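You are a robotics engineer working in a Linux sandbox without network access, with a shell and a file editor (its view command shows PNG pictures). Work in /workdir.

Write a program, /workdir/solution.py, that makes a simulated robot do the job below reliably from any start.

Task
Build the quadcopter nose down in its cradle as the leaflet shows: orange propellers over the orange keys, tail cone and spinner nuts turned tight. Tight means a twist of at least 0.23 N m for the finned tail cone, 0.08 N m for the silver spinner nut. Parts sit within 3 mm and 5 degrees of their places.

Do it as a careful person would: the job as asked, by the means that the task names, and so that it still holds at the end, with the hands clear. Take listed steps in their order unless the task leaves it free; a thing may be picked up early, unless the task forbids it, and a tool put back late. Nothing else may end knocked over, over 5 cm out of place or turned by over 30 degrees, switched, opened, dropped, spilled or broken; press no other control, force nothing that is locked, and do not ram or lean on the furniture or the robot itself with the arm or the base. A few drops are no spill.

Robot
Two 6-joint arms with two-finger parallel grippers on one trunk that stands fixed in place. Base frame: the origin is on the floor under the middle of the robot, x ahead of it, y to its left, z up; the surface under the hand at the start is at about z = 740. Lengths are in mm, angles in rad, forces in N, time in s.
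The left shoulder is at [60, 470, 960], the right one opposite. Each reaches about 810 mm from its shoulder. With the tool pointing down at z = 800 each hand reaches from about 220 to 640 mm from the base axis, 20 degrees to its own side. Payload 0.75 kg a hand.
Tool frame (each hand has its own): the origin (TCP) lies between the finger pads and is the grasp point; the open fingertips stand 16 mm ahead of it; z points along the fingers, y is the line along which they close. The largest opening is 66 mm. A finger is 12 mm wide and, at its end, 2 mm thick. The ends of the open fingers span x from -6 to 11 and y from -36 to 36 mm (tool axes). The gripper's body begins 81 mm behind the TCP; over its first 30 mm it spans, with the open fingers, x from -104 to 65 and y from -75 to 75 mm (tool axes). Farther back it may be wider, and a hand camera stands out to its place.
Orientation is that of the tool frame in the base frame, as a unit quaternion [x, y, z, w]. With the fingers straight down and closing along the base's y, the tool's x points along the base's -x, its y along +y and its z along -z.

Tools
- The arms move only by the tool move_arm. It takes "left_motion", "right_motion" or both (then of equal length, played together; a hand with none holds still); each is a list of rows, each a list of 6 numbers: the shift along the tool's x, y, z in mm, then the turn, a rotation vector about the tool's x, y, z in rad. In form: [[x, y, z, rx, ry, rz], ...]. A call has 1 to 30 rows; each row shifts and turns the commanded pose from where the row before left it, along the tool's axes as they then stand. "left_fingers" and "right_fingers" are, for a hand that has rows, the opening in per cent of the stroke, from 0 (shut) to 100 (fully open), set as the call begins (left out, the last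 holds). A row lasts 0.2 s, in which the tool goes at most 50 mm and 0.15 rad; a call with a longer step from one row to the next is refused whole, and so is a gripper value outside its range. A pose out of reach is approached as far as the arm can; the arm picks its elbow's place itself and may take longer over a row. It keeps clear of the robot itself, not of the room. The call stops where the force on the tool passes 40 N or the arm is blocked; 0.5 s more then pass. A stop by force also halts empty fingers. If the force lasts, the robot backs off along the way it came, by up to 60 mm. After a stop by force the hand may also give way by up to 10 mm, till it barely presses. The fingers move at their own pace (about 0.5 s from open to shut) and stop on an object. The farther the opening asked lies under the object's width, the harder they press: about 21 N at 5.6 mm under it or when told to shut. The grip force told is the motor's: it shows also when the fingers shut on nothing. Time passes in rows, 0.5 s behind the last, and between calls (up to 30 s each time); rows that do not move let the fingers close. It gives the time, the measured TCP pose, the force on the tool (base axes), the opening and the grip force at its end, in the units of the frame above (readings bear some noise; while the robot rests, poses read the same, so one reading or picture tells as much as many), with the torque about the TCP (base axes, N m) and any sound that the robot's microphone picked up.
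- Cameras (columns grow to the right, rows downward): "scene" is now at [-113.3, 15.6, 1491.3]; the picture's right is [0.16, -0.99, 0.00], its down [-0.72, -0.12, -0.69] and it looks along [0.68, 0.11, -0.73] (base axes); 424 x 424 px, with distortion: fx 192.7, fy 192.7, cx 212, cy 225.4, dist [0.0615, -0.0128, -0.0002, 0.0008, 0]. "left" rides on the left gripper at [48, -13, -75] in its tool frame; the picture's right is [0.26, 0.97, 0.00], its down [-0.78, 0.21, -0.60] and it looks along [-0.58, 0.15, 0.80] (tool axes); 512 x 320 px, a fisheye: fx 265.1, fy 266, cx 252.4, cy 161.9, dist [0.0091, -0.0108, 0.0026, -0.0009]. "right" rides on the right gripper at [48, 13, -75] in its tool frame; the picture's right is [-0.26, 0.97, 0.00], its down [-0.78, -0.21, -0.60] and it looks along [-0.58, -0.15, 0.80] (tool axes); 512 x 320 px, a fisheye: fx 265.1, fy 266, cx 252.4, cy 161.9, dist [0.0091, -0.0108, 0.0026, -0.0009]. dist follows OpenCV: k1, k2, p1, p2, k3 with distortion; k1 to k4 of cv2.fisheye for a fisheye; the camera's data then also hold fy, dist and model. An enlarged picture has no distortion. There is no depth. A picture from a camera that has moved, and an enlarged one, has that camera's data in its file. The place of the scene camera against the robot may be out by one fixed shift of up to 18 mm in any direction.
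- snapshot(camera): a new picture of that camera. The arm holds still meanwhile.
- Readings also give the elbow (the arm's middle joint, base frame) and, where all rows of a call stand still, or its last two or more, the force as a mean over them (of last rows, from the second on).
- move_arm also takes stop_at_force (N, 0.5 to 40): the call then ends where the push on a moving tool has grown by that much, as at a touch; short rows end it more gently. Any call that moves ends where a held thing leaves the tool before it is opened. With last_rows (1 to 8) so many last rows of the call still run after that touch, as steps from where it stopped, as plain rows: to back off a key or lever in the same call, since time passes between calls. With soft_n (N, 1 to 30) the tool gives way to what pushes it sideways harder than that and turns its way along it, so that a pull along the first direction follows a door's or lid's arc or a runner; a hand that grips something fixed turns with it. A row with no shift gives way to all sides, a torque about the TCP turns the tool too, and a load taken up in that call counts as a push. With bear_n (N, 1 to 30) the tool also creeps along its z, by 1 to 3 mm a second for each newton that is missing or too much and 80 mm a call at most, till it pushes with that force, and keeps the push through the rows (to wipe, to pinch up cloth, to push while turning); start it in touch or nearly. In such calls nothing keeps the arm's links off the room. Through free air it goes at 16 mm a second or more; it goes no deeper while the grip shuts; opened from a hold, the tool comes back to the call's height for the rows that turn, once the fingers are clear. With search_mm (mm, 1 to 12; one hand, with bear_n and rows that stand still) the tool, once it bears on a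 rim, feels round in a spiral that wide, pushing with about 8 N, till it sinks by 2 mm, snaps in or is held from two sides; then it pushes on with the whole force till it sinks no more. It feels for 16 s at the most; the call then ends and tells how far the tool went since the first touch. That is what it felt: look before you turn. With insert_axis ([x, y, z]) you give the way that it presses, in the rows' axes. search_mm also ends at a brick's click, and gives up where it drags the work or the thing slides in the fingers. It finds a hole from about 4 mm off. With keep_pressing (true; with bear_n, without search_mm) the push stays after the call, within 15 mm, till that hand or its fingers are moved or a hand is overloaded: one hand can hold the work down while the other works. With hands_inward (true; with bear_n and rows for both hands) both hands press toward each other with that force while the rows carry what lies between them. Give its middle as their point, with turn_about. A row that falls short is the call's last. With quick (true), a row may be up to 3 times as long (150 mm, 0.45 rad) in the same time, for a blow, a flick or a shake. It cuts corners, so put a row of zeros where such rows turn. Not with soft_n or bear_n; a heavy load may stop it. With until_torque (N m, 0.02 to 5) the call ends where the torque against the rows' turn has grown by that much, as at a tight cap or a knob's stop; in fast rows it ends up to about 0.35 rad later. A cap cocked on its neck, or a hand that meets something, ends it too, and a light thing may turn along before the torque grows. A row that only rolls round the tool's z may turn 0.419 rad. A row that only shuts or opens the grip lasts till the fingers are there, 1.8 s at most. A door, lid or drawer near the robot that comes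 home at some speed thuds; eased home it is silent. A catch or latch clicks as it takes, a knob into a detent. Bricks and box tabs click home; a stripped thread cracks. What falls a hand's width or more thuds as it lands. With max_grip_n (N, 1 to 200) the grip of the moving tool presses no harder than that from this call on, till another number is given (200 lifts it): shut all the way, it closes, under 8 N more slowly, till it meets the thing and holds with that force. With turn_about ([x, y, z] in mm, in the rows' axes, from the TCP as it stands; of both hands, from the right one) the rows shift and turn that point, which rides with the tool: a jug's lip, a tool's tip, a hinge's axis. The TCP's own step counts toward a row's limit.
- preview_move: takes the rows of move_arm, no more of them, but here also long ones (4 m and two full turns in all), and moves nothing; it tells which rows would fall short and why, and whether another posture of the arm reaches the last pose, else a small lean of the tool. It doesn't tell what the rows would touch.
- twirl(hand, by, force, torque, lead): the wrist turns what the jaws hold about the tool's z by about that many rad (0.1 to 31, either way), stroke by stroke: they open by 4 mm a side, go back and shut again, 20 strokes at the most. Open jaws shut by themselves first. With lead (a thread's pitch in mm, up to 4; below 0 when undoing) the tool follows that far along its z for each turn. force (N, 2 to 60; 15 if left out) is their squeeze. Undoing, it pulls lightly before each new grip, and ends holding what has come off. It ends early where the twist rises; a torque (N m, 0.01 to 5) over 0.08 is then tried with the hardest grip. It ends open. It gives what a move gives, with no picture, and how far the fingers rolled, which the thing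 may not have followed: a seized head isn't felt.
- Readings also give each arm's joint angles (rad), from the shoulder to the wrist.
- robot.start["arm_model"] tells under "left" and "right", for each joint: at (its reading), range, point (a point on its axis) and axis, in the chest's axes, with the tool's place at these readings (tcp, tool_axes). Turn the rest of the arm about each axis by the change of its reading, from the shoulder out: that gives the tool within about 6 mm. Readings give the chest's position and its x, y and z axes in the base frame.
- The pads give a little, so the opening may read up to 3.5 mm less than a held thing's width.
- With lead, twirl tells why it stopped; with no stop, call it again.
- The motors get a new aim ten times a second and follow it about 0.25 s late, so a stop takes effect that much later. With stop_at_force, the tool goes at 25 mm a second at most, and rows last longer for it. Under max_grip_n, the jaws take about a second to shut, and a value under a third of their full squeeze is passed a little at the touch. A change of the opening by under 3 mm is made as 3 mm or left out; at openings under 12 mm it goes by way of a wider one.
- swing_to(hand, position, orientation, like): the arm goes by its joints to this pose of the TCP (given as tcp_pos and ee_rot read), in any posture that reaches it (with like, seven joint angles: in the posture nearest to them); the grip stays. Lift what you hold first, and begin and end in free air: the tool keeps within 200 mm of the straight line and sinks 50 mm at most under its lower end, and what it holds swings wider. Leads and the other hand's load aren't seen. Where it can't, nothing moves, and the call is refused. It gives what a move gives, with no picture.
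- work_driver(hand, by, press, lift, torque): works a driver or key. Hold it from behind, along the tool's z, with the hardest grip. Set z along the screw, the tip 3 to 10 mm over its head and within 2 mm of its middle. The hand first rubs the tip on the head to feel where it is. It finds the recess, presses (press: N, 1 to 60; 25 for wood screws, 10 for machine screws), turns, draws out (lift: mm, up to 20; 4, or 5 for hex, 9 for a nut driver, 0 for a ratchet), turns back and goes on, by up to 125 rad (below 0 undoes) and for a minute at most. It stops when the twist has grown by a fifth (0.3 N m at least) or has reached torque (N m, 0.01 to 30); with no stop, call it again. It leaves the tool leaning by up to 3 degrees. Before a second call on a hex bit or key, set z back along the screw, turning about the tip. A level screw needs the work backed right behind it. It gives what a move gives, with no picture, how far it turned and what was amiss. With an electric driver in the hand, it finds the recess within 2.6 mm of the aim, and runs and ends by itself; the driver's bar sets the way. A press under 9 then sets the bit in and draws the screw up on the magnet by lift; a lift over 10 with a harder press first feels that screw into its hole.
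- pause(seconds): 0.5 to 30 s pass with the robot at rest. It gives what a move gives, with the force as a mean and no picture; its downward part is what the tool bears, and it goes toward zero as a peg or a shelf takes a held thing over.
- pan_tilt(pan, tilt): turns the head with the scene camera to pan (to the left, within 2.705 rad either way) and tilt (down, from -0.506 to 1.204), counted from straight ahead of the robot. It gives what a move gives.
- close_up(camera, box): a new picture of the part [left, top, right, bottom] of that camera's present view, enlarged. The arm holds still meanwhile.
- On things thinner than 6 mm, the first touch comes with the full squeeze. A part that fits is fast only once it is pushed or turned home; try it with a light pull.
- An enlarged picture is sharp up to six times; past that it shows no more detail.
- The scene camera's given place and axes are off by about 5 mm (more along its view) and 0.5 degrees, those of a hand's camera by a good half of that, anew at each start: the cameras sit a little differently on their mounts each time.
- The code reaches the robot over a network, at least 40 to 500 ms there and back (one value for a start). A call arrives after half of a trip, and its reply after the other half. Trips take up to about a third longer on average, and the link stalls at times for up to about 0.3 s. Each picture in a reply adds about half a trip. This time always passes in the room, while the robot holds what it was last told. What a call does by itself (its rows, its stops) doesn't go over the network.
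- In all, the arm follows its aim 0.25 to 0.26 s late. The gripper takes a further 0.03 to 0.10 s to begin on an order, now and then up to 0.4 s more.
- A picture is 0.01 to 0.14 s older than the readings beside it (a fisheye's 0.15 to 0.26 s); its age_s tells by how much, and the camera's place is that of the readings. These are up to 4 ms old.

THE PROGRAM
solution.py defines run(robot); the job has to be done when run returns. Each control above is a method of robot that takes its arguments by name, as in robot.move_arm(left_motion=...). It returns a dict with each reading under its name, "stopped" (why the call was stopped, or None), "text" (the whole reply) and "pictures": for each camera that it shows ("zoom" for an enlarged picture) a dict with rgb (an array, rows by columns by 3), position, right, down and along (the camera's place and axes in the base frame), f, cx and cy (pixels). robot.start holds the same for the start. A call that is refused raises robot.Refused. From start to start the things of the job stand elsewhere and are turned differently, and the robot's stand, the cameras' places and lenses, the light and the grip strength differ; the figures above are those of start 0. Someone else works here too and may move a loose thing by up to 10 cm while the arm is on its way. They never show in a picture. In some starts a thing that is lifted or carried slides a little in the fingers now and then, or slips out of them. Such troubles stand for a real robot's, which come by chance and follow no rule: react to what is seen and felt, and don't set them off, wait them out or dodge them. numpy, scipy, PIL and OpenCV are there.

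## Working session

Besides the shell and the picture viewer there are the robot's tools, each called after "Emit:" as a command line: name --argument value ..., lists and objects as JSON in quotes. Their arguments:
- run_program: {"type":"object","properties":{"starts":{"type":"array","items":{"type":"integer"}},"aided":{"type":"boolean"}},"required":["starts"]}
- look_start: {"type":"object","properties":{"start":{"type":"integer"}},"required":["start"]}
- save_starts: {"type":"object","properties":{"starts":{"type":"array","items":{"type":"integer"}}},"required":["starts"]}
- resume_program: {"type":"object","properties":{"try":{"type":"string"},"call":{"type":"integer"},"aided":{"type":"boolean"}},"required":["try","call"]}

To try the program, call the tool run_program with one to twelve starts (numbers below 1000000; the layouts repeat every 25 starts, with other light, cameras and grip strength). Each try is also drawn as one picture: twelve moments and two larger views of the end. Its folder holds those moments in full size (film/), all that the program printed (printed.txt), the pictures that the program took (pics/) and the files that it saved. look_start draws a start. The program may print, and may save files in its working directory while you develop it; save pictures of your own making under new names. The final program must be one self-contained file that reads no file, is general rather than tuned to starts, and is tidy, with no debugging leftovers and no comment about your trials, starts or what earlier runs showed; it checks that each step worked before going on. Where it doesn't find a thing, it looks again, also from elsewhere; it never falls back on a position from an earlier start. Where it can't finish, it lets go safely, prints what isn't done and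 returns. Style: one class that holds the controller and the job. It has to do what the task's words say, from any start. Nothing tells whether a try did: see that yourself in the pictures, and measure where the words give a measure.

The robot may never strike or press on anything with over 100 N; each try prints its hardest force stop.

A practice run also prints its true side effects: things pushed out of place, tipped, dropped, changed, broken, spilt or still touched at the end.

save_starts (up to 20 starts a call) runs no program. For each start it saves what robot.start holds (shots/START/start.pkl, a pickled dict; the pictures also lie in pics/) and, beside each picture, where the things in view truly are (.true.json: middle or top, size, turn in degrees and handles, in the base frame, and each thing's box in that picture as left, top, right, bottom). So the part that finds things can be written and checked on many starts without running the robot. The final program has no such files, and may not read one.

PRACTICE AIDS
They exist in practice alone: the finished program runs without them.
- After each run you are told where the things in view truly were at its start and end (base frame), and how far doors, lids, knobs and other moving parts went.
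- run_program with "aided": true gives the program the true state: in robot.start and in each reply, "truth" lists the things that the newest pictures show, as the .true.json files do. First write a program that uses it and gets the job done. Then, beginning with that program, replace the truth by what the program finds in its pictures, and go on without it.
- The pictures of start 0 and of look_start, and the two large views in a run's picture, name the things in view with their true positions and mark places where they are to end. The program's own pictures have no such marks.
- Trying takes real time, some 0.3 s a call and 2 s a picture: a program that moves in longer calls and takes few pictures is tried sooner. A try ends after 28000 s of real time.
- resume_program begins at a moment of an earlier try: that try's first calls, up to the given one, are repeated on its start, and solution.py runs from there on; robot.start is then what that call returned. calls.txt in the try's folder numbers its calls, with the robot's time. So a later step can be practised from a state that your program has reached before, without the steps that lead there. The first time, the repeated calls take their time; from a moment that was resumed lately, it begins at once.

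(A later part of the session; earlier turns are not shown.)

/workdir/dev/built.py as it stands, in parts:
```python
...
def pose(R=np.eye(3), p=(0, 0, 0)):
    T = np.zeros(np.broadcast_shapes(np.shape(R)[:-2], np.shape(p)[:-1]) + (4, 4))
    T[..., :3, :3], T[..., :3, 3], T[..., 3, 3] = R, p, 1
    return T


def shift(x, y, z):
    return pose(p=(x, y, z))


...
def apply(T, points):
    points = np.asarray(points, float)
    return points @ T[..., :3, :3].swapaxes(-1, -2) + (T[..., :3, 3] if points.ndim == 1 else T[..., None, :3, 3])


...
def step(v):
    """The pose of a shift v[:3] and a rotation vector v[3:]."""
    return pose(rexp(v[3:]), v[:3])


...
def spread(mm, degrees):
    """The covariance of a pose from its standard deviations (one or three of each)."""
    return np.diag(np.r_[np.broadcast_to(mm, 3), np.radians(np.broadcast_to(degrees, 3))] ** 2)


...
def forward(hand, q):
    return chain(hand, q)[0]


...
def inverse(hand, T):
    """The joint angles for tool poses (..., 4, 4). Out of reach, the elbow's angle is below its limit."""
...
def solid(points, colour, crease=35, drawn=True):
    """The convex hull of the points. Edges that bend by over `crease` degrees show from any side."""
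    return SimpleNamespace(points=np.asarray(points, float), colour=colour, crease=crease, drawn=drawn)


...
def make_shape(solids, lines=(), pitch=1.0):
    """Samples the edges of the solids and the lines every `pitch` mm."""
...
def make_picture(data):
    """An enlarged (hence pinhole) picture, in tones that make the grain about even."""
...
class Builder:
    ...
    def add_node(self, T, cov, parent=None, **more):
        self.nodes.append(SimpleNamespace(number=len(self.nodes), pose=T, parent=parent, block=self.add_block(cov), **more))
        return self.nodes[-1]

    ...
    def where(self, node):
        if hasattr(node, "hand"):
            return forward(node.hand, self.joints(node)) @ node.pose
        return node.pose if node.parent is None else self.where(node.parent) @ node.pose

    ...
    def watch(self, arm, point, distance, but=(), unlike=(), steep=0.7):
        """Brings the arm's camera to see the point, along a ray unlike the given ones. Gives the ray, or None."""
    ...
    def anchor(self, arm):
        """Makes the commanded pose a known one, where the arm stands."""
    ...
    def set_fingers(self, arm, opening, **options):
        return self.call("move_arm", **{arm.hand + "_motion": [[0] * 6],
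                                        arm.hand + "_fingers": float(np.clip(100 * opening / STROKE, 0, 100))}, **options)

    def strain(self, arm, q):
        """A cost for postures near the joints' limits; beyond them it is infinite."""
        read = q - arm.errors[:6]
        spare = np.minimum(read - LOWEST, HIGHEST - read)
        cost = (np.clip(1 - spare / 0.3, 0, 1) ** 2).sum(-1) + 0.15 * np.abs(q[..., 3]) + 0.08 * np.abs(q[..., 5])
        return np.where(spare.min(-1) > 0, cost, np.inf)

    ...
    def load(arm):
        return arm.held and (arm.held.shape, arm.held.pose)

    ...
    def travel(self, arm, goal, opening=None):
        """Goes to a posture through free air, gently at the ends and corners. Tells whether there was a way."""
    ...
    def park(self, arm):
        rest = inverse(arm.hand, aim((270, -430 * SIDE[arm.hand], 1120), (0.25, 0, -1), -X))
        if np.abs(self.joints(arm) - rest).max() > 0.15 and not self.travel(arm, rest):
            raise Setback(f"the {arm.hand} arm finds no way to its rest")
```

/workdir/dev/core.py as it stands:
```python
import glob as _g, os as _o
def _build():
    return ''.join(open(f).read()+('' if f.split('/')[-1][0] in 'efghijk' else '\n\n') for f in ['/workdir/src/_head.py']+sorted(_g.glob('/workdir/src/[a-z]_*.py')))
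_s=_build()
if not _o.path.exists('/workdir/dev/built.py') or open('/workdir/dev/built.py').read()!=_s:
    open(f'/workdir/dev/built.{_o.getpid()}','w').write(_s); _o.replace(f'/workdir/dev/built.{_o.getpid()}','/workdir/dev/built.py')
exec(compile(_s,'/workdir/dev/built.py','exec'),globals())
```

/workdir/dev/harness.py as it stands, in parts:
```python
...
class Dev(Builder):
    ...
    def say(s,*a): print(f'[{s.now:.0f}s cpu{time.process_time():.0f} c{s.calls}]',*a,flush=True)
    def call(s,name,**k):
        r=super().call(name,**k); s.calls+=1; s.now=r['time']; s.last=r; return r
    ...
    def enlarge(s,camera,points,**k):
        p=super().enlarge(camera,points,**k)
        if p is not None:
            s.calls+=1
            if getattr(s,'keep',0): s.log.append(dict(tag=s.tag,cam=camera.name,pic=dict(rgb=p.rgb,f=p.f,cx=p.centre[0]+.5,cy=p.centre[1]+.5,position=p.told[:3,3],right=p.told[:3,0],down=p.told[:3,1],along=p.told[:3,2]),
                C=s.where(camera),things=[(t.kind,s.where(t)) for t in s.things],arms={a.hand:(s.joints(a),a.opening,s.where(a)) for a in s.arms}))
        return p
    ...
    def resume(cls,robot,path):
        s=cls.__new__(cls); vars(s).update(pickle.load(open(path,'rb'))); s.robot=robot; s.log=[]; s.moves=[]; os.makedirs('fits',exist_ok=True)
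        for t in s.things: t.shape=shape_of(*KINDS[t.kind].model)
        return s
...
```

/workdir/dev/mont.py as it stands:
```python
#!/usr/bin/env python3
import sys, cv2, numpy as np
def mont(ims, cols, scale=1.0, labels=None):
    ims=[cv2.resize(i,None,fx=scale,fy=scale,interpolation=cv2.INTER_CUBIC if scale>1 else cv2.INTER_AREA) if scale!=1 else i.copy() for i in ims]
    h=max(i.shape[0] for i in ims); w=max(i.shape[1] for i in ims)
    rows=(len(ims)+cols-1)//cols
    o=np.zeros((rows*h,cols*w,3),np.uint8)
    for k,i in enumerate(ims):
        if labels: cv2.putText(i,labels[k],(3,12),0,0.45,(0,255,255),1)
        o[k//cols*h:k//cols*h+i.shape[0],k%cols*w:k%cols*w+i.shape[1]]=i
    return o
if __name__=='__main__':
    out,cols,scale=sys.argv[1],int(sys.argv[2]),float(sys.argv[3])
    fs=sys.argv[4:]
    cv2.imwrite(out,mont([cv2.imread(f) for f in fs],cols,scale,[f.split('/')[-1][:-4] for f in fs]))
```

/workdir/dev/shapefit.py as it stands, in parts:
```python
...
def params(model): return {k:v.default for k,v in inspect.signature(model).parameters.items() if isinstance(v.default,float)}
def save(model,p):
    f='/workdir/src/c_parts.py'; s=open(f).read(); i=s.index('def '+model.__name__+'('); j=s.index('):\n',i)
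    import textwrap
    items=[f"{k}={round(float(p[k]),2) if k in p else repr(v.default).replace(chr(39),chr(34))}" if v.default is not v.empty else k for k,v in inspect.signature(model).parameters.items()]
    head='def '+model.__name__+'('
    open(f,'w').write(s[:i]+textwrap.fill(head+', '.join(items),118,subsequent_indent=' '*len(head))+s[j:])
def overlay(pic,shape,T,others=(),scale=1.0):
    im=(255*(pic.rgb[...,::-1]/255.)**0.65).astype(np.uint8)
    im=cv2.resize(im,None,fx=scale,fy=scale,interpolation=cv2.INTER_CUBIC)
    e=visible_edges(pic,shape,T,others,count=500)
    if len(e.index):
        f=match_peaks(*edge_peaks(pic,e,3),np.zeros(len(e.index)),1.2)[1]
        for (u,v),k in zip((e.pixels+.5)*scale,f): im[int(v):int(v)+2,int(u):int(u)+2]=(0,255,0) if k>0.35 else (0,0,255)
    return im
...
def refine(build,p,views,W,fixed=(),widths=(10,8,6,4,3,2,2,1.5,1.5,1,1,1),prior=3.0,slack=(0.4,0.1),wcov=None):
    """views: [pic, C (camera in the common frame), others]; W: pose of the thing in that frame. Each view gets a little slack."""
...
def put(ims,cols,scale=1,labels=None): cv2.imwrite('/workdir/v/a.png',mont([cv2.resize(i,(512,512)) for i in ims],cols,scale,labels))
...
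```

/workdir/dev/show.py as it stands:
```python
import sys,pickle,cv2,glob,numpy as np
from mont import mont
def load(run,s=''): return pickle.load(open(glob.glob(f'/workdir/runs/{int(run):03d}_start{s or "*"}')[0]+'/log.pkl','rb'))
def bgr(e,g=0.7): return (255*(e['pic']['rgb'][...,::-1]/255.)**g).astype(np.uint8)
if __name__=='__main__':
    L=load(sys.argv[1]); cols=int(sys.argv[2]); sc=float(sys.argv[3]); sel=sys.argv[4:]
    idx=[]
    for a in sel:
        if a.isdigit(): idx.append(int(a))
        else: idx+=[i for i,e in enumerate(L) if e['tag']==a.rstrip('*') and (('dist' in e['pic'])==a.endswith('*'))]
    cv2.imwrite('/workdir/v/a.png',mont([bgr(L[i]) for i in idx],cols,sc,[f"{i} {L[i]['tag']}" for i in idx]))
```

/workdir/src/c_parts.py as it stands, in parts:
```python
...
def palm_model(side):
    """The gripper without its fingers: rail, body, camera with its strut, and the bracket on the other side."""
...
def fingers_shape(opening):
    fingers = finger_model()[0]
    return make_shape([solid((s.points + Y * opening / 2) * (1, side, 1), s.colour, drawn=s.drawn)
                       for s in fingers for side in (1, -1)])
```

View /workdir/v/a.png

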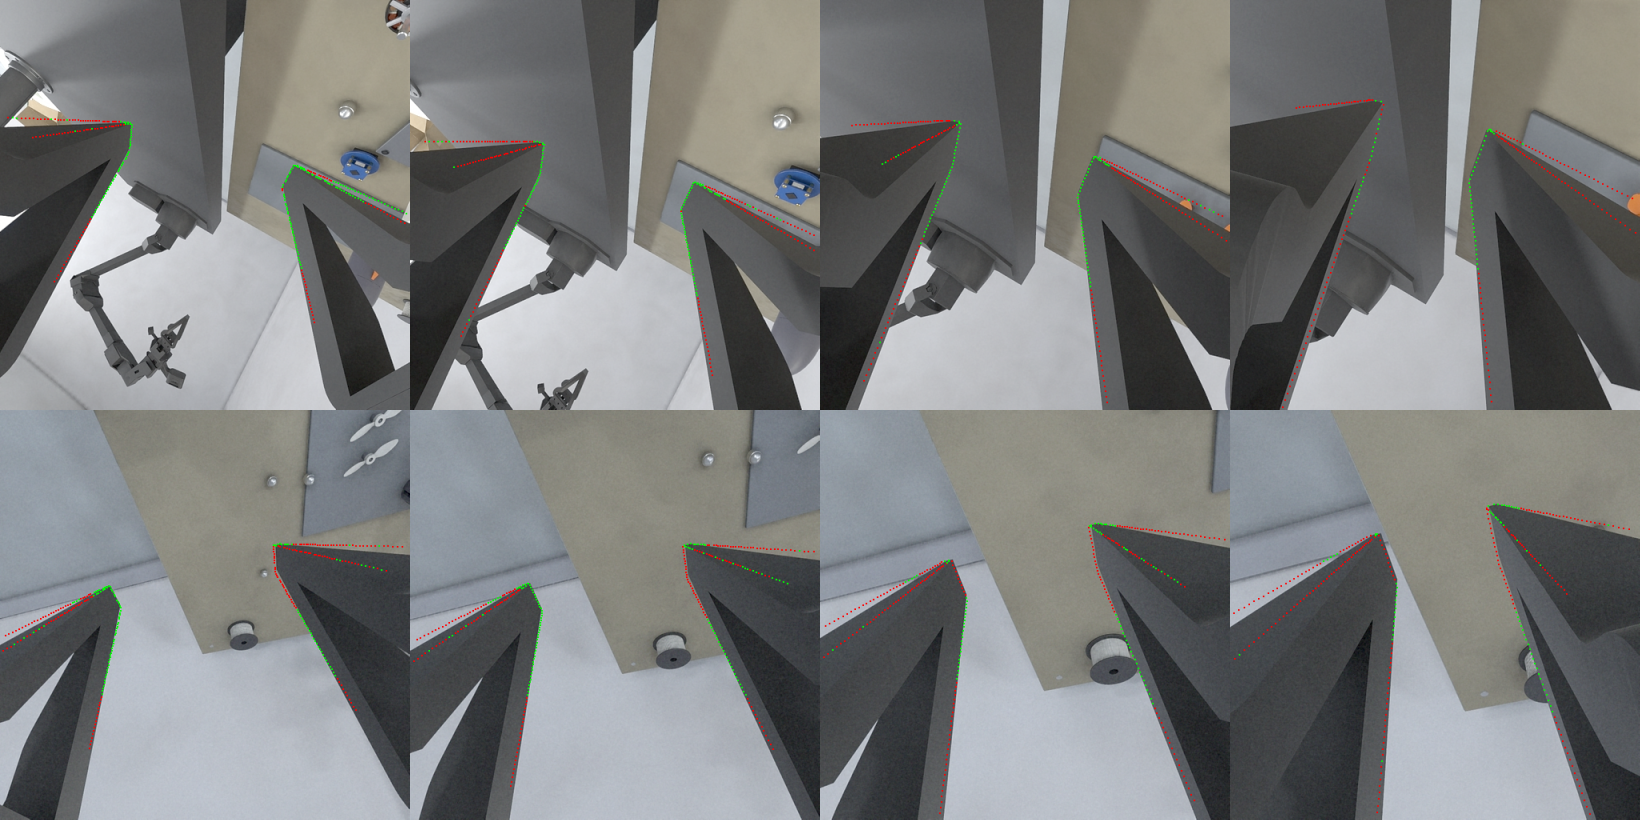

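```bash
cd /workdir/dev; export OPENBLAS_NUM_THREADS=1; python - <<'E'
from shapefit import *
Pm,cal,W,M=pickle.load(open('cal12.pkl','rb'))
for k in Pm:
    if k in('white propeller',): continue
    p=dict(Pm[k])
    if k=='cradle':
        for n in('thick','top','bottom','throat','pad_top'): p[n]-=1.2
    save(KINDS[k].model[0],p)
E
cat > ../solution.py <<'E'
import sys; sys.path.insert(0,'/workdir/dev')
from harness import *
box_=box
@guarded
def run(robot,box):
    b=Dev.resume(robot,'/workdir/runs/010_start0/ck_cal.pkl'); box.append(b); L,R=b.arms; b.verbose=0
    b.things.append(b.add_node(shift(750,170,740),spread(1,1),kind='leaflet',shape=make_shape([solid(box_((-40,40),200,(0,270)),'white')])))
    b.tag='gripper'
    T=aim((400,-20,1080),(0.3,1,-0.25),(0,0,-1))
    for roll in (0,1.57,3.14-0.4,-1.57):
        q=inverse('right',T@pose(rz(roll)))
        if not np.isfinite(b.strain(R,q)) or not b.travel(R,q,40): b.say('no',roll,q); continue
        rays=[]
        for k in range(3):
            ray=b.watch(L,apply(b.where(R),(0,0,-25)),220,[],rays,steep=(0.1,0.9,0.5)[k])
            if ray is None: continue
            rays.append(ray); b.set_fingers(R,40)
            b.enlarge(L.camera,apply(b.where(R),box_((-25,25),45,(-70,18))))
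            b.enlarge(L.camera,apply(b.where(R),box_((-100,65),75,(-160,18))))
        b.park(L)
    # fine steps
    q=inverse('right',aim((450,50,960),(0.4,0.55,-0.75),(0,0,-1))); b.travel(R,q+R.errors[:6]); b.anchor(R); qc=inverse('right',R.command)
    def sw(qc):
        T=forward('right',qc); t0=b.now
        r=b.call('swing_to',hand='right',position=T[:3,3].tolist(),orientation=Rotation.from_matrix(T[:3,:3]).as_quat().tolist(),like=np.insert(qc,2,0).tolist())
        return inverse('right',R.read),b.now-t0
    q0=inverse('right',R.read); print(b.last['text'][:600])
    for j in range(6):
        out=[]
        for s in [10,10,4,2,2,2,2,2,2,2,2,-10,-10,-10,-2,-2,-2,-2,-2]:
            qc[j]+=s*1e-3; q,dt=sw(qc); d=1000*(q-q0); q0=q; o=np.delete(d,j)
            out.append(f'{s}:{d[j]:.1f}'+(f'({o[np.abs(o).argmax()]:.1f})' if np.abs(o).max()>0.6 else ''))
        print(j,round(dt,2),' '.join(out))
E
```

```text
(no output)
```

Emit:
resume_program --try "010_start0" --call 32 --aided true

```text
start 0: the program ran to its end; ended at 273 s after 173 calls; force stops 0; side effects: none; picture: runs/013_start0/film.png
truly, at the start (base frame, mm): keyed fuselage middle [483.0, -61.0, 832.0], turned -90.0 degrees; green slim pack middle [548.0, 71.0, 770.0], turned 57.0 degrees; round controller middle [372.0, 56.0, 753.0], turned -172.0 degrees; motor wing middle [306.0, 296.0, 775.0], turned -82.0 degrees; orange propeller middle [353.0, -62.0, 761.0], turned -70.0 degrees; motor wing middle [594.0, 470.0, 777.0], turned 45.0 degrees; white propeller middle [354.0, -169.0, 761.0], turned -70.0 degrees; motor wing middle [513.0, 271.0, 775.0], turned -178.0 degrees; orange propeller middle [403.0, -62.0, 761.0], turned -70.0 degrees; motor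 wing middle [542.0, 173.0, 775.0], turned 101.0 degrees; white propeller middle [404.0, -169.0, 761.0], turned -70.0 degrees; finned tail cone middle [676.0, -133.0, 775.0], turned -110.0 degrees; silver spinner nut middle [599.0, -335.0, 749.0], turned -121.0 degrees; silver spinner nut middle [319.0, 125.0, 749.0], turned -112.0 degrees; silver spinner nut middle [400.0, -314.0, 749.0], turned 31.0 degrees; silver spinner nut middle [413.0, -254.0, 755.0], turned -63.0 degrees
truly, at the end (base frame, mm): keyed fuselage middle [483.0, -61.0, 832.0], turned -90.0 degrees; green slim pack middle [548.0, 71.0, 770.0], turned 57.0 degrees; round controller middle [372.0, 56.0, 753.0], turned -172.0 degrees; motor wing middle [306.0, 296.0, 775.0], turned -82.0 degrees; orange propeller middle [353.0, -62.0, 761.0], turned -70.0 degrees; motor wing middle [594.0, 470.0, 777.0], turned 45.0 degrees; white propeller middle [354.0, -169.0, 761.0], turned -70.0 degrees; motor wing middle [513.0, 271.0, 775.0], turned -178.0 degrees; orange propeller middle [403.0, -62.0, 761.0], turned -70.0 degrees; motor wing middle [542.0, 173.0, 775.0], turned 101.0 degrees; white propeller middle [404.0, -169.0, 761.0], turned -70.0 degrees; finned tail cone middle [676.0, -133.0, 775.0], turned -110.0 degrees; silver spinner nut middle [599.0, -335.0, 749.0], turned -121.0 degrees; silver spinner nut middle [319.0, 125.0, 749.0], turned -112.0 degrees; silver spinner nut middle [413.0, -254.0, 755.0], turned -63.0 degrees; craft parts holder middle [384.0, -137.0, 752.0], turned -90.0 degrees
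time: 178.2
left_tcp_pos: [262.5, 428.1, 1116.6]
left_ee_rot: [-0.009, 0.994, -0.008, 0.106]
left_ft_force: [0.9, -0.3, 1.6]
left_wrist_torque: [-0.03, 0.04, -0.05]
left_grip_width: 66.0
left_gripper_force: 0.2
left_joint angles: [0.241, -0.62, 0.0, 1.944, -0.037, 1.607, 0.251]
left_elbow: [-62.0, 499.9, 1239.0]
right_tcp_pos: [453.2, 47.8, 965.4]
right_ee_rot: [-0.424, 0.831, 0.161, 0.321]
right_ft_force: [0.4, -1.0, -1.4]
right_wrist_torque: [0.07, -0.1, -0.01]
right_grip_width: 40.1
right_gripper_force: 0.0
right_joint angles: [0.918, 0.616, 0.0, 1.145, 0.017, 0.648, -0.037]
right_elbow: [1
0 0.9 10:6.2(10.2) 10:9.8(-3.0) 4:4.0(-1.7) 2:1.2(2.0) 2:1.1(1.8) 2:4.4(-2.0) 2:1.0(1.0) 2:3.5(-2.9) 2:2.5(5.7) 2:-0.1(-5.5) 2:3.5(3.2) -10:-1.3(-10.0) -10:-8.5(6.8) -10:-10.9(-1.2) -2:-0.8(4.1) -2:-1.1(5.2) -2:-2.5(-4.1) -2:-3.0(-2.3) -2:-0.8(2.5)
1 0.8 10:-0.5(-8.8) 10:7.1(10.9) 4:1.7(3.9) 2:2.9(-3.2) 2:2.9(-5.9) 2:2.8(-3.0) 2:-0.3(-3.8) 2:2.3(-2.0) 2:2.4(-1.2) 2:3.0(5.4) 2:2.1(2.5) -10:-0.3(-4.4) -10:0.3(15.2) -10:-0.8(-14.3) -2:0.4(6.9) -2:-1.3(-7.8) -2:-4.3(-5.3) -2:-2.2(-1.3) -2:0.0(3.2)
2 0.8 10:7.5(-12.1) 10:7.4(2.9) 4:5.4(8.3) 2:0.9(-0.7) 2:0.5(2.9) 2:1.8(-2.4) 2:4.3(-1.7) 2:3.1(4.1) 2:-1.4(6.0) 2:0.8(-0.6) 2:10.2(-8.1) -10:-8.9(12.4) -10:-4.8(7.4) -10:-13.9(-4.1) -2:0.9(-1.3) -2:-5.6(3.2) -2:-1.0(-6.7) -2:-1.6(1.3) -2:-1.0(1.4)
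3 0.9 10:1.6(7.2) 10:19.1(-7.9) 4:-0.2(-1.1) 2:4.4(4.6) 2:3.6(-2.8) 2:-0.0 2:-0.7(-13.0) 2:3.7(-3.0) 2:-3.4(7.4) 2:7.7(-2.7) 2:0.0 -10:-11.4(8.4) -10:-5.3 -10:-13.2(3.3) -2:0.7(-3.7) -2:0.1 -2:-2.8(-1.7) -2:-0.0 -2:-0.0
4 0.9 10:8.3(-8.0) 10:-0.2 4:16.9(0.8) 2:0.6 2:0.6 2:-1.2(-4.2) 2:0.3 2:-0.2 2:0.4(1.8) 2:3.7(-2.0) 2:11.0(-4.0) -10:-1.3(1.9) -10:-1.5(-6.4) -10:-22.4(4.0) -2:-2.1(-1.6) -2:0.8(-1.0) -2:-9.3(-1.1) -2:0.5(-0.6) -2:0.3
5 1.0 10:5.9(-4.2) 10:8.3(10.2) 4:-1.8(10.2) 2:-0.2(-0.6) 2:9.1(-7.9) 2:-1.5(3.5) 2:1.2(-2.8) 2:9.2(-3.2) 2:0.2(-0.8) 2:0.0 2:0.0 -10:-4.1(5.3) -10:-7.3(-3.4) -10:-6.7(-2.3) -2:0.0 -2:0.3 -2:0.2 -2:0.0 -2:-5.3(-2.9)
```

```bash
cd /workdir; cat > solution.py <<'E'
import sys; sys.path.insert(0,'/workdir/dev')
from harness import *
box_=box
@guarded
def run(robot,box):
    b=Dev.resume(robot,'/workdir/runs/010_start0/ck_cal.pkl'); box.append(b); L,R=b.arms; b.verbose=0
    q=inverse('right',aim((450,50,1000),(0.4,0.55,-0.75),(0,0,-1))); b.travel(R,q+R.errors[:6]); b.anchor(R)
    def mv(rows,**k):
        b.call('move_arm',right_motion=np.array(rows,float).tolist(),**k)
        for r in rows: R.command=R.command@step(np.array(r,float))
        return 1000*(inverse('right',R.read)-inverse('right',R.command)), gap(R.command,R.read)*[1,1,1,1000,1000,1000]
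    z=[0]*6
    def series(name,rows,n=14,**k):
        out=[mv(rows,**k) for i in range(n)][3:]; J=np.array([o[0] for o in out]); C=np.array([o[1] for o in out])
        print(name,'jmean',J.mean(0).round(1),'jsd',J.std(0).round(1),'csd',C.std(0).round(2))
        for i in range(n): pass
        tot=np.sum(rows,0)*n
        mv([-tot/6]*6)
    series('roll20',[[0,0,0,0,0,.02]])
    series('roll20+z',[[0,0,0,0,0,.02],z])
    series('roll20+zz',[[0,0,0,0,0,.02],z,z,z])
    series('roll20+tiny',[[0,0,0,0,0,.02],[0,0,0,0,0,1e-4]])
    series('roll20+tinyT',[[0,0,0,0,0,.02],[1e-2,0,0,0,0,0]])
    series('roll4',[[0,0,0,0,0,.004]])
    series('roll10x2',[[0,0,0,0,0,.002]]*10)
    series('y4',[[0,4,0,0,0,0]])
    series('y4+z',[[0,4,0,0,0,0],z])
    series('y1',[[0,1,0,0,0,0]],24)
    series('x4',[[4,0,0,0,0,0]])
    series('x1',[[1,0,0,0,0,0]],24)
    series('z4',[[0,0,-4,0,0,0]])
    series('z1',[[0,0,-1,0,0,0]],24)
    series('z4 slow',[[0,0,-.5,0,0,0]]*8)
E
```

```text
(no output)
```

Emit:
resume_program --try "010_start0" --call 32 --aided true

```text
start 0: the program ran to its end; ended at 364 s after 257 calls; force stops 0; side effects: none; picture: runs/014_start0/film.png
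truly, at the start (base frame, mm): keyed fuselage middle [483.0, -61.0, 832.0], turned -90.0 degrees; green slim pack middle [548.0, 71.0, 770.0], turned 57.0 degrees; round controller middle [372.0, 56.0, 753.0], turned -172.0 degrees; motor wing middle [306.0, 296.0, 775.0], turned -82.0 degrees; orange propeller middle [353.0, -62.0, 761.0], turned -70.0 degrees; motor wing middle [594.0, 470.0, 777.0], turned 45.0 degrees; white propeller middle [354.0, -169.0, 761.0], turned -70.0 degrees; motor wing middle [513.0, 271.0, 775.0], turned -178.0 degrees; orange propeller middle [403.0, -62.0, 761.0], turned -70.0 degrees; motor wing middle [542.0, 173.0, 775.0], turned 101.0 degrees; white propeller middle [404.0, -169.0, 761.0], turned -70.0 degrees; finned tail cone middle [676.0, -133.0, 775.0], turned -110.0 degrees; silver spinner nut middle [599.0, -335.0, 749.0], turned -121.0 degrees; silver spinner nut middle [319.0, 125.0, 749.0], turned -112.0 degrees; silver spinner nut middle [400.0, -314.0, 749.0], turned 31.0 degrees; silver spinner nut middle [413.0, -254.0, 755.0], turned -63.0 degrees
truly, at the end (base frame, mm): keyed fuselage middle [483.0, -61.0, 832.0], turned -90.0 degrees; green slim pack middle [548.0, 71.0, 770.0], turned 57.0 degrees; round controller middle [372.0, 56.0, 753.0], turned -172.0 degrees; motor wing middle [306.0, 296.0, 775.0], turned -82.0 degrees; orange propeller middle [353.0, -62.0, 761.0], turned -70.0 degrees; motor wing middle [594.0, 470.0, 777.0], turned 45.0 degrees; white propeller middle [354.0, -169.0, 761.0], turned -70.0 degrees; motor wing middle [513.0, 271.0, 775.0], turned -178.0 degrees; orange propeller middle [403.0, -62.0, 761.0], turned -70.0 degrees; motor wing middle [542.0, 173.0, 775.0],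 turned 101.0 degrees; white propeller middle [404.0, -169.0, 761.0], turned -70.0 degrees; finned tail cone middle [676.0, -133.0, 775.0], turned -110.0 degrees; silver spinner nut middle [599.0, -335.0, 749.0], turned -121.0 degrees; silver spinner nut middle [319.0, 125.0, 749.0], turned -112.0 degrees; silver spinner nut middle [413.0, -254.0, 755.0], turned -63.0 degrees; craft parts holder middle [384.0, -137.0, 752.0], turned -90.0 degrees
roll20 jmean [ 0.5 21.8 12.5  0.6  4.1 -6. ] jsd [0.5 0.4 0.7 2.7 1.8 2.7] csd [0.72 0.9  0.2  1.77 2.42 1.72]
roll20+z jmean [ 0.2 21.1 13.3  0.2  4.2 -2.6] jsd [0.5 0.8 3.5 3.2 5.6 4. ] csd [0.7  0.99 0.44 2.75 3.83 2.29]
roll20+zz jmean [ 0.2 19.9 12.9 -1.1  4.7 -0.2] jsd [0.3 0.3 2.8 3.6 4.3 3. ] csd [0.73 0.57 0.6  1.98 2.33 2.13]
roll20+tiny jmean [ 0.3 19.4 12.6  0.2  2.8  0.1] jsd [0.4 1.  3.5 3.4 3.8 4.8] csd [1.1  1.11 0.62 3.38 3.29 3.44]
roll20+tinyT jmean [ 0.5 19.4 11.5 -0.7  2.7  3.7] jsd [0.4 0.7 2.1 3.  3.3 3.1] csd [0.57 1.01 0.27 3.21 2.76 1.96]
roll4 jmean [ 0.1 19.4 13.4 -0.9  3.   3.2] jsd [0.4 0.5 0.9 3.7 2.5 3.8] csd [0.53 0.42 0.11 2.41 2.53 2.66]
roll10x2 jmean [ 0.3 19.1 12.3 -1.4  4.3 -3.4] jsd [0.4 0.5 1.7 3.2 4.  5.2] csd [0.62 1.08 0.27 3.32 3.23 4.7 ]
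y4 jmean [-5.7 14.9 15.7  1.7  3.3 -8.7] jsd [1.  3.  1.4 1.1 1.8 1.4] csd [0.98 0.6  1.22 0.65 2.65 0.52]
y4+z jmean [-5.2 16.6 12.   1.2  4.6 -8.2] jsd [1.2 3.4 5.  2.4 3.1 2.6] csd [0.49 0.54 0.72 1.41 2.   0.93]
y1 jmean [-4.5 20.6 10.6 -0.7  5.4 -6.5] jsd [0.9 1.4 2.1 1.2 2.  1.1] csd [0.14 0.54 0.29 0.75 1.27 0.75]
x4 jmean [ 4.8 35.5  2.6 -6.6  7.4  3.3] jsd [0.5 1.2 1.9 1.8 1.6 2.1] csd [0.56 0.14 0.9  0.74 0.78 0.75]
x1 jmean [ 3.6 30.8  7.3 -4.7  5.3 -0.6] jsd [0.3 5.4 3.6 1.5 2.1 1.8] csd [2.18 0.22 2.34 0.8  4.77 0.82]
z4 jmean [ 3.5 33.3  6.2 -3.8  1.3 -1.6] jsd [0.3 3.1 4.4 0.8 2.3 0.6] csd [0.6  0.11 0.77 0.43 0.86 0.18]
z1 jmean [ 2.4 33.4  6.8 -3.9  2.1 -2. ] jsd [0.3 4.1 2.7 0.9 2.2 1. ] csd [1.48 0.11 1.96 0.47 3.65 0.38]
z4 slow jmean [ 2.6 35.3  4.1 -4.5  3.  -0.3] jsd [0.3 2.2 2.7 1.2 1.9 1.9] csd [0.82 0.09 0.7  0.63 1.7  0.94]
```

```bash
cd /workdir/dev; python show.py 13 6 0.62 gripper
```

```text
(no output)
```

View /workdir/v/a.png

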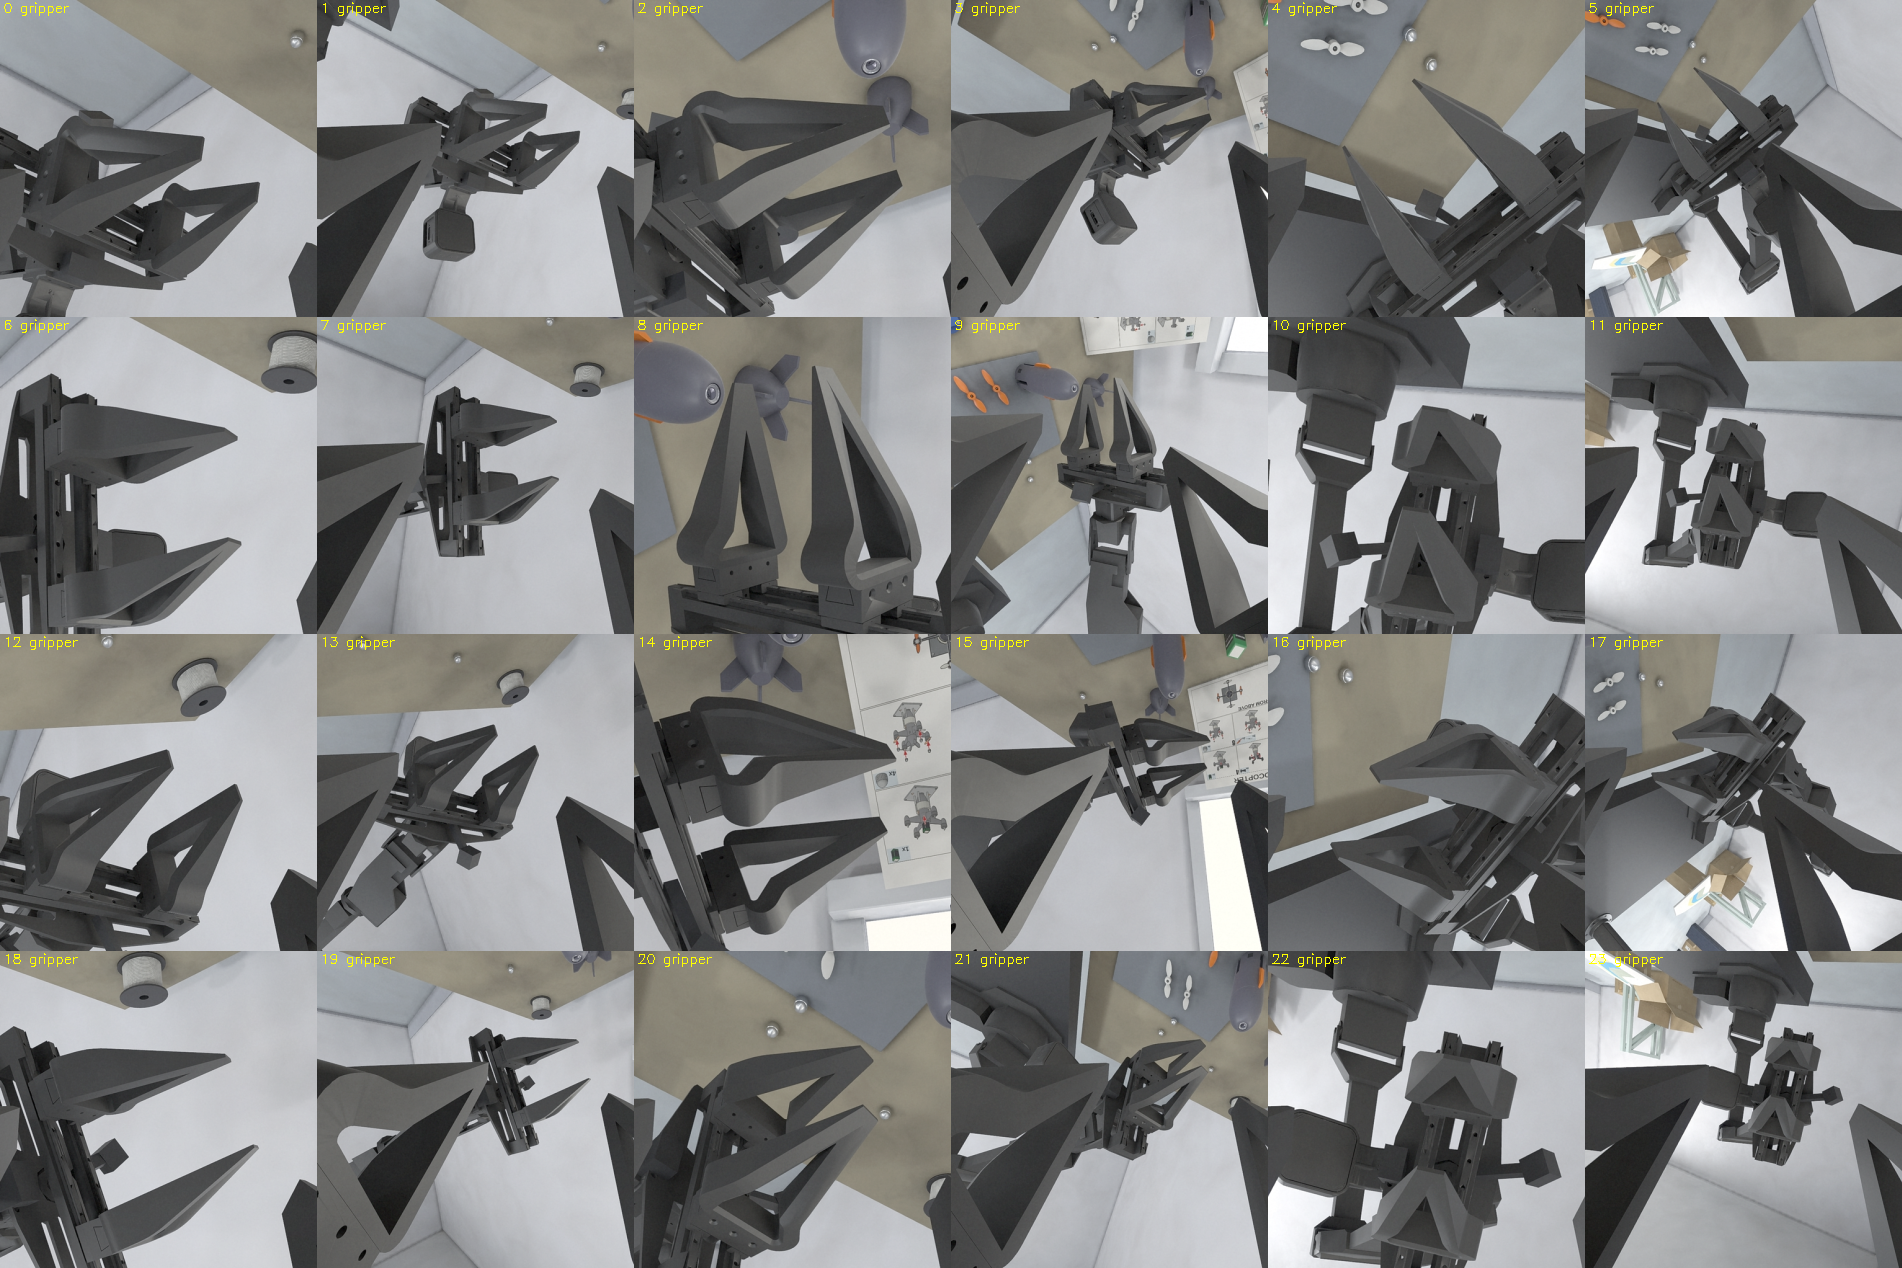

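```bash
cd /workdir/dev; export OPENBLAS_NUM_THREADS=1; cat > t9.py <<'E'
from shapefit import *
Pm,cal,W,M=pickle.load(open('cal12.pkl','rb'))
L=load(13); V=[]; 
def fm(tip=16.0,tip_low=-3.0,tip_high=8.5,tip_in=0.0,tip_out=2.0,low=-18.0,high=22.0,inner=5.0,outer=17.0,mid=-36.0,low2=-24.,high2=29.,in2=6.,out2=24.,z2=-56.):
    f=np.vstack([box((tip_low,tip_high),(tip_in,tip_out),(tip,tip)),box((low,high),(inner,outer),(mid,mid)),box((low2,high2),(in2,out2),(z2,z2))])
    return [solid((f+Y*20.05)*(1,s,1),'black') for s in(1,-1)],[]
for e in L:
    p=make_picture(e['pic']); q=inverse('left',p.told@inv(M['left'])); C=forward('left',q+cal['left'][:6])@M['left']@step(cal['left'][6:])
    qr=e['arms']['right'][0]
    V.append((p,inv(e['arms']['right'][2])@e['C'],[(fingers_shape(66),inv(M['left']),2.0)]))
P=params(fm)
W,ims=refine(fm,P,V[::2],np.eye(4),fixed=('mid','z2','tip'),widths=(8,6,4,3,2,2,1.5,1,1,1),slack=(1.5,0.3),wcov=spread(.2,.05))
pm=make_shape([solid(s.points,'black') for s in palm_model(1)[0]])
put(ims[:12]+[overlay(p,pm,inv(C)) for p,C,o in V[1::2]][1:7],6,0.62)
E
python t9.py
```

```text
tip_low=-1.51? tip_high=7.71? tip_in=0.07 tip_out=2.05 low=-18.00? high=21.98? inner=5.38 outer=17.00? low2=-27.31? high2=28.38? in2=7.00 out2=25.82
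Q [0.46 0.44 0.44 0.36 0.43 0.47 0.36 0.34 0.33 0.55 0.46 0.53] W [-0.01  0.05 -0.02] [0. 0. 1.] maxD [3.66 4.19 3.16 0.49 0.75 1.31]
```

View /workdir/v/a.png

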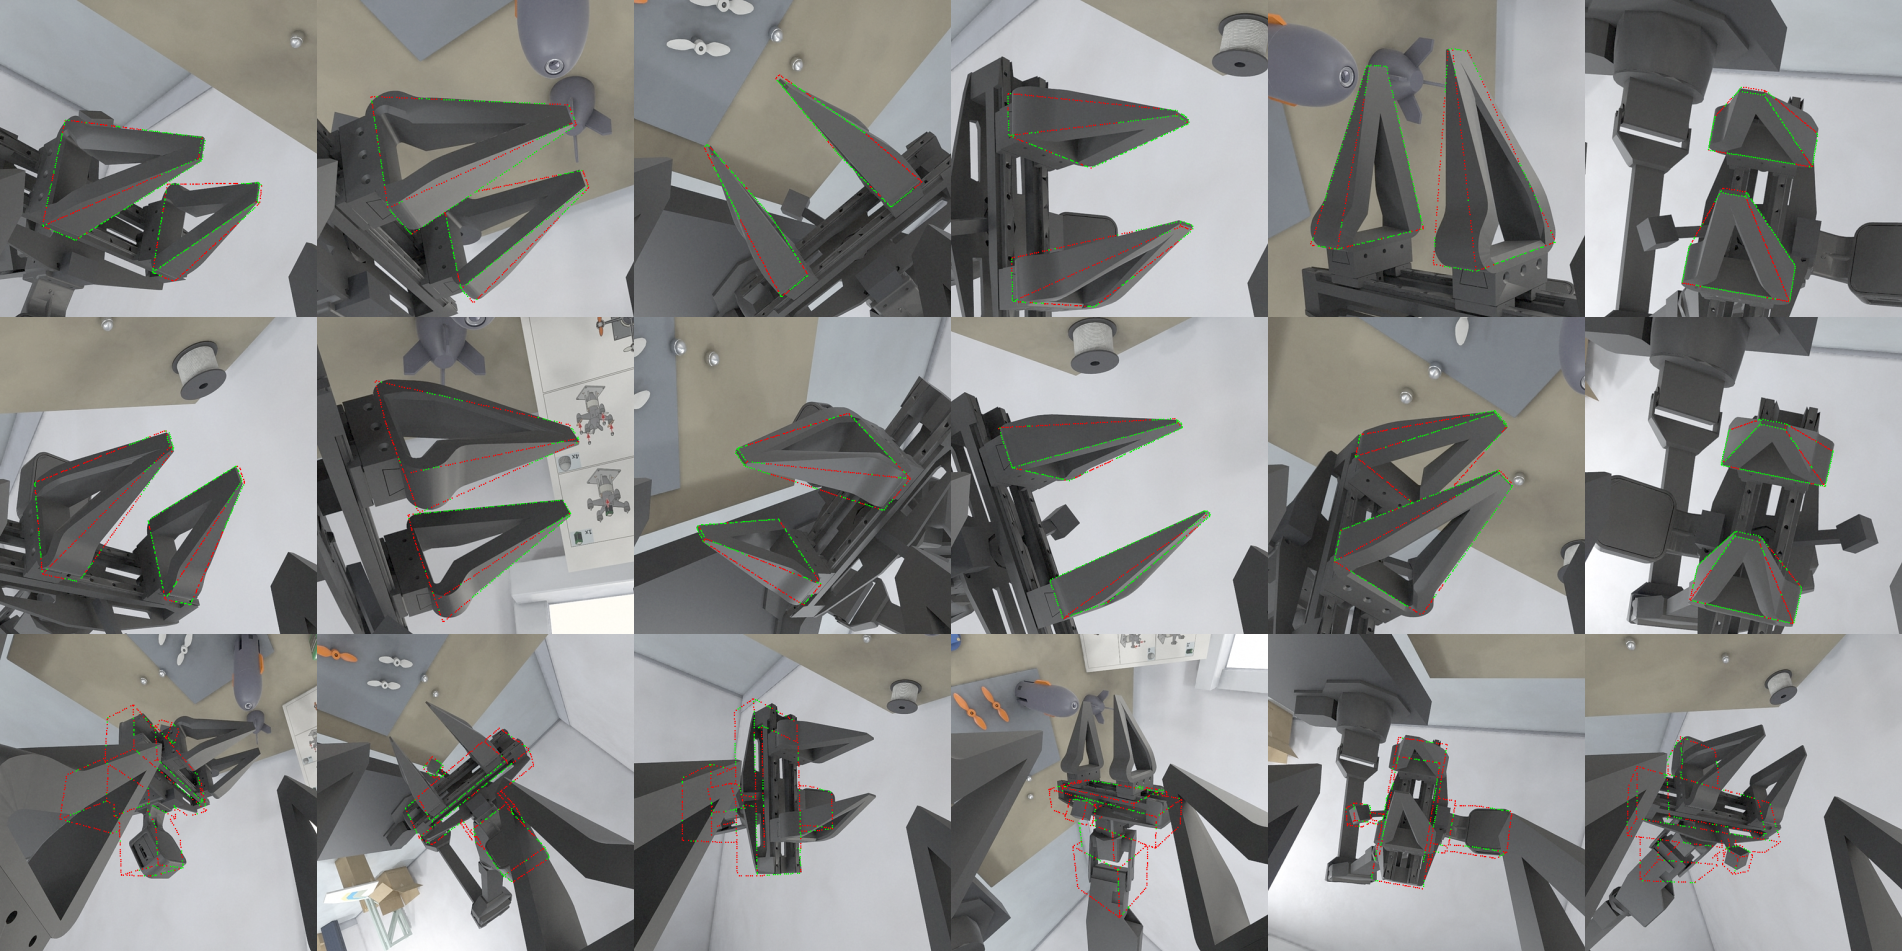

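```bash
cd /workdir
sed -n 1,60p runs/012_start0/calls.txt | cut -c1-220 | head -30; ls runs/012_start0
```

```text
1 0.8 s swing_to
2 3.7 s move_arm
3 4.5 s swing_to
4 7.4 s move_arm
5 7.5 s snapshot
6 7.7 s close_up
7 11.5 s move_arm
8 11.7 s close_up
9 15.3 s move_arm
10 15.4 s close_up
11 20.7 s move_arm
12 20.8 s close_up
13 27.0 s move_arm
14 27.1 s close_up
15 30.9 s move_arm
16 31.0 s close_up
17 34.7 s move_arm
18 34.8 s close_up
19 39.8 s move_arm
20 44.0 s move_arm
21 44.1 s close_up
22 47.8 s move_arm
23 47.9 s close_up
24 53.2 s move_arm
25 53.3 s close_up
26 56.2 s move_arm
27 56.3 s close_up
28 60.3 s move_arm
29 60.4 s close_up
30 64.2 s move_arm
calls.txt
film
film.png
fits
log.pkl
moves.pkl
pics
printed.txt
solution.py
```

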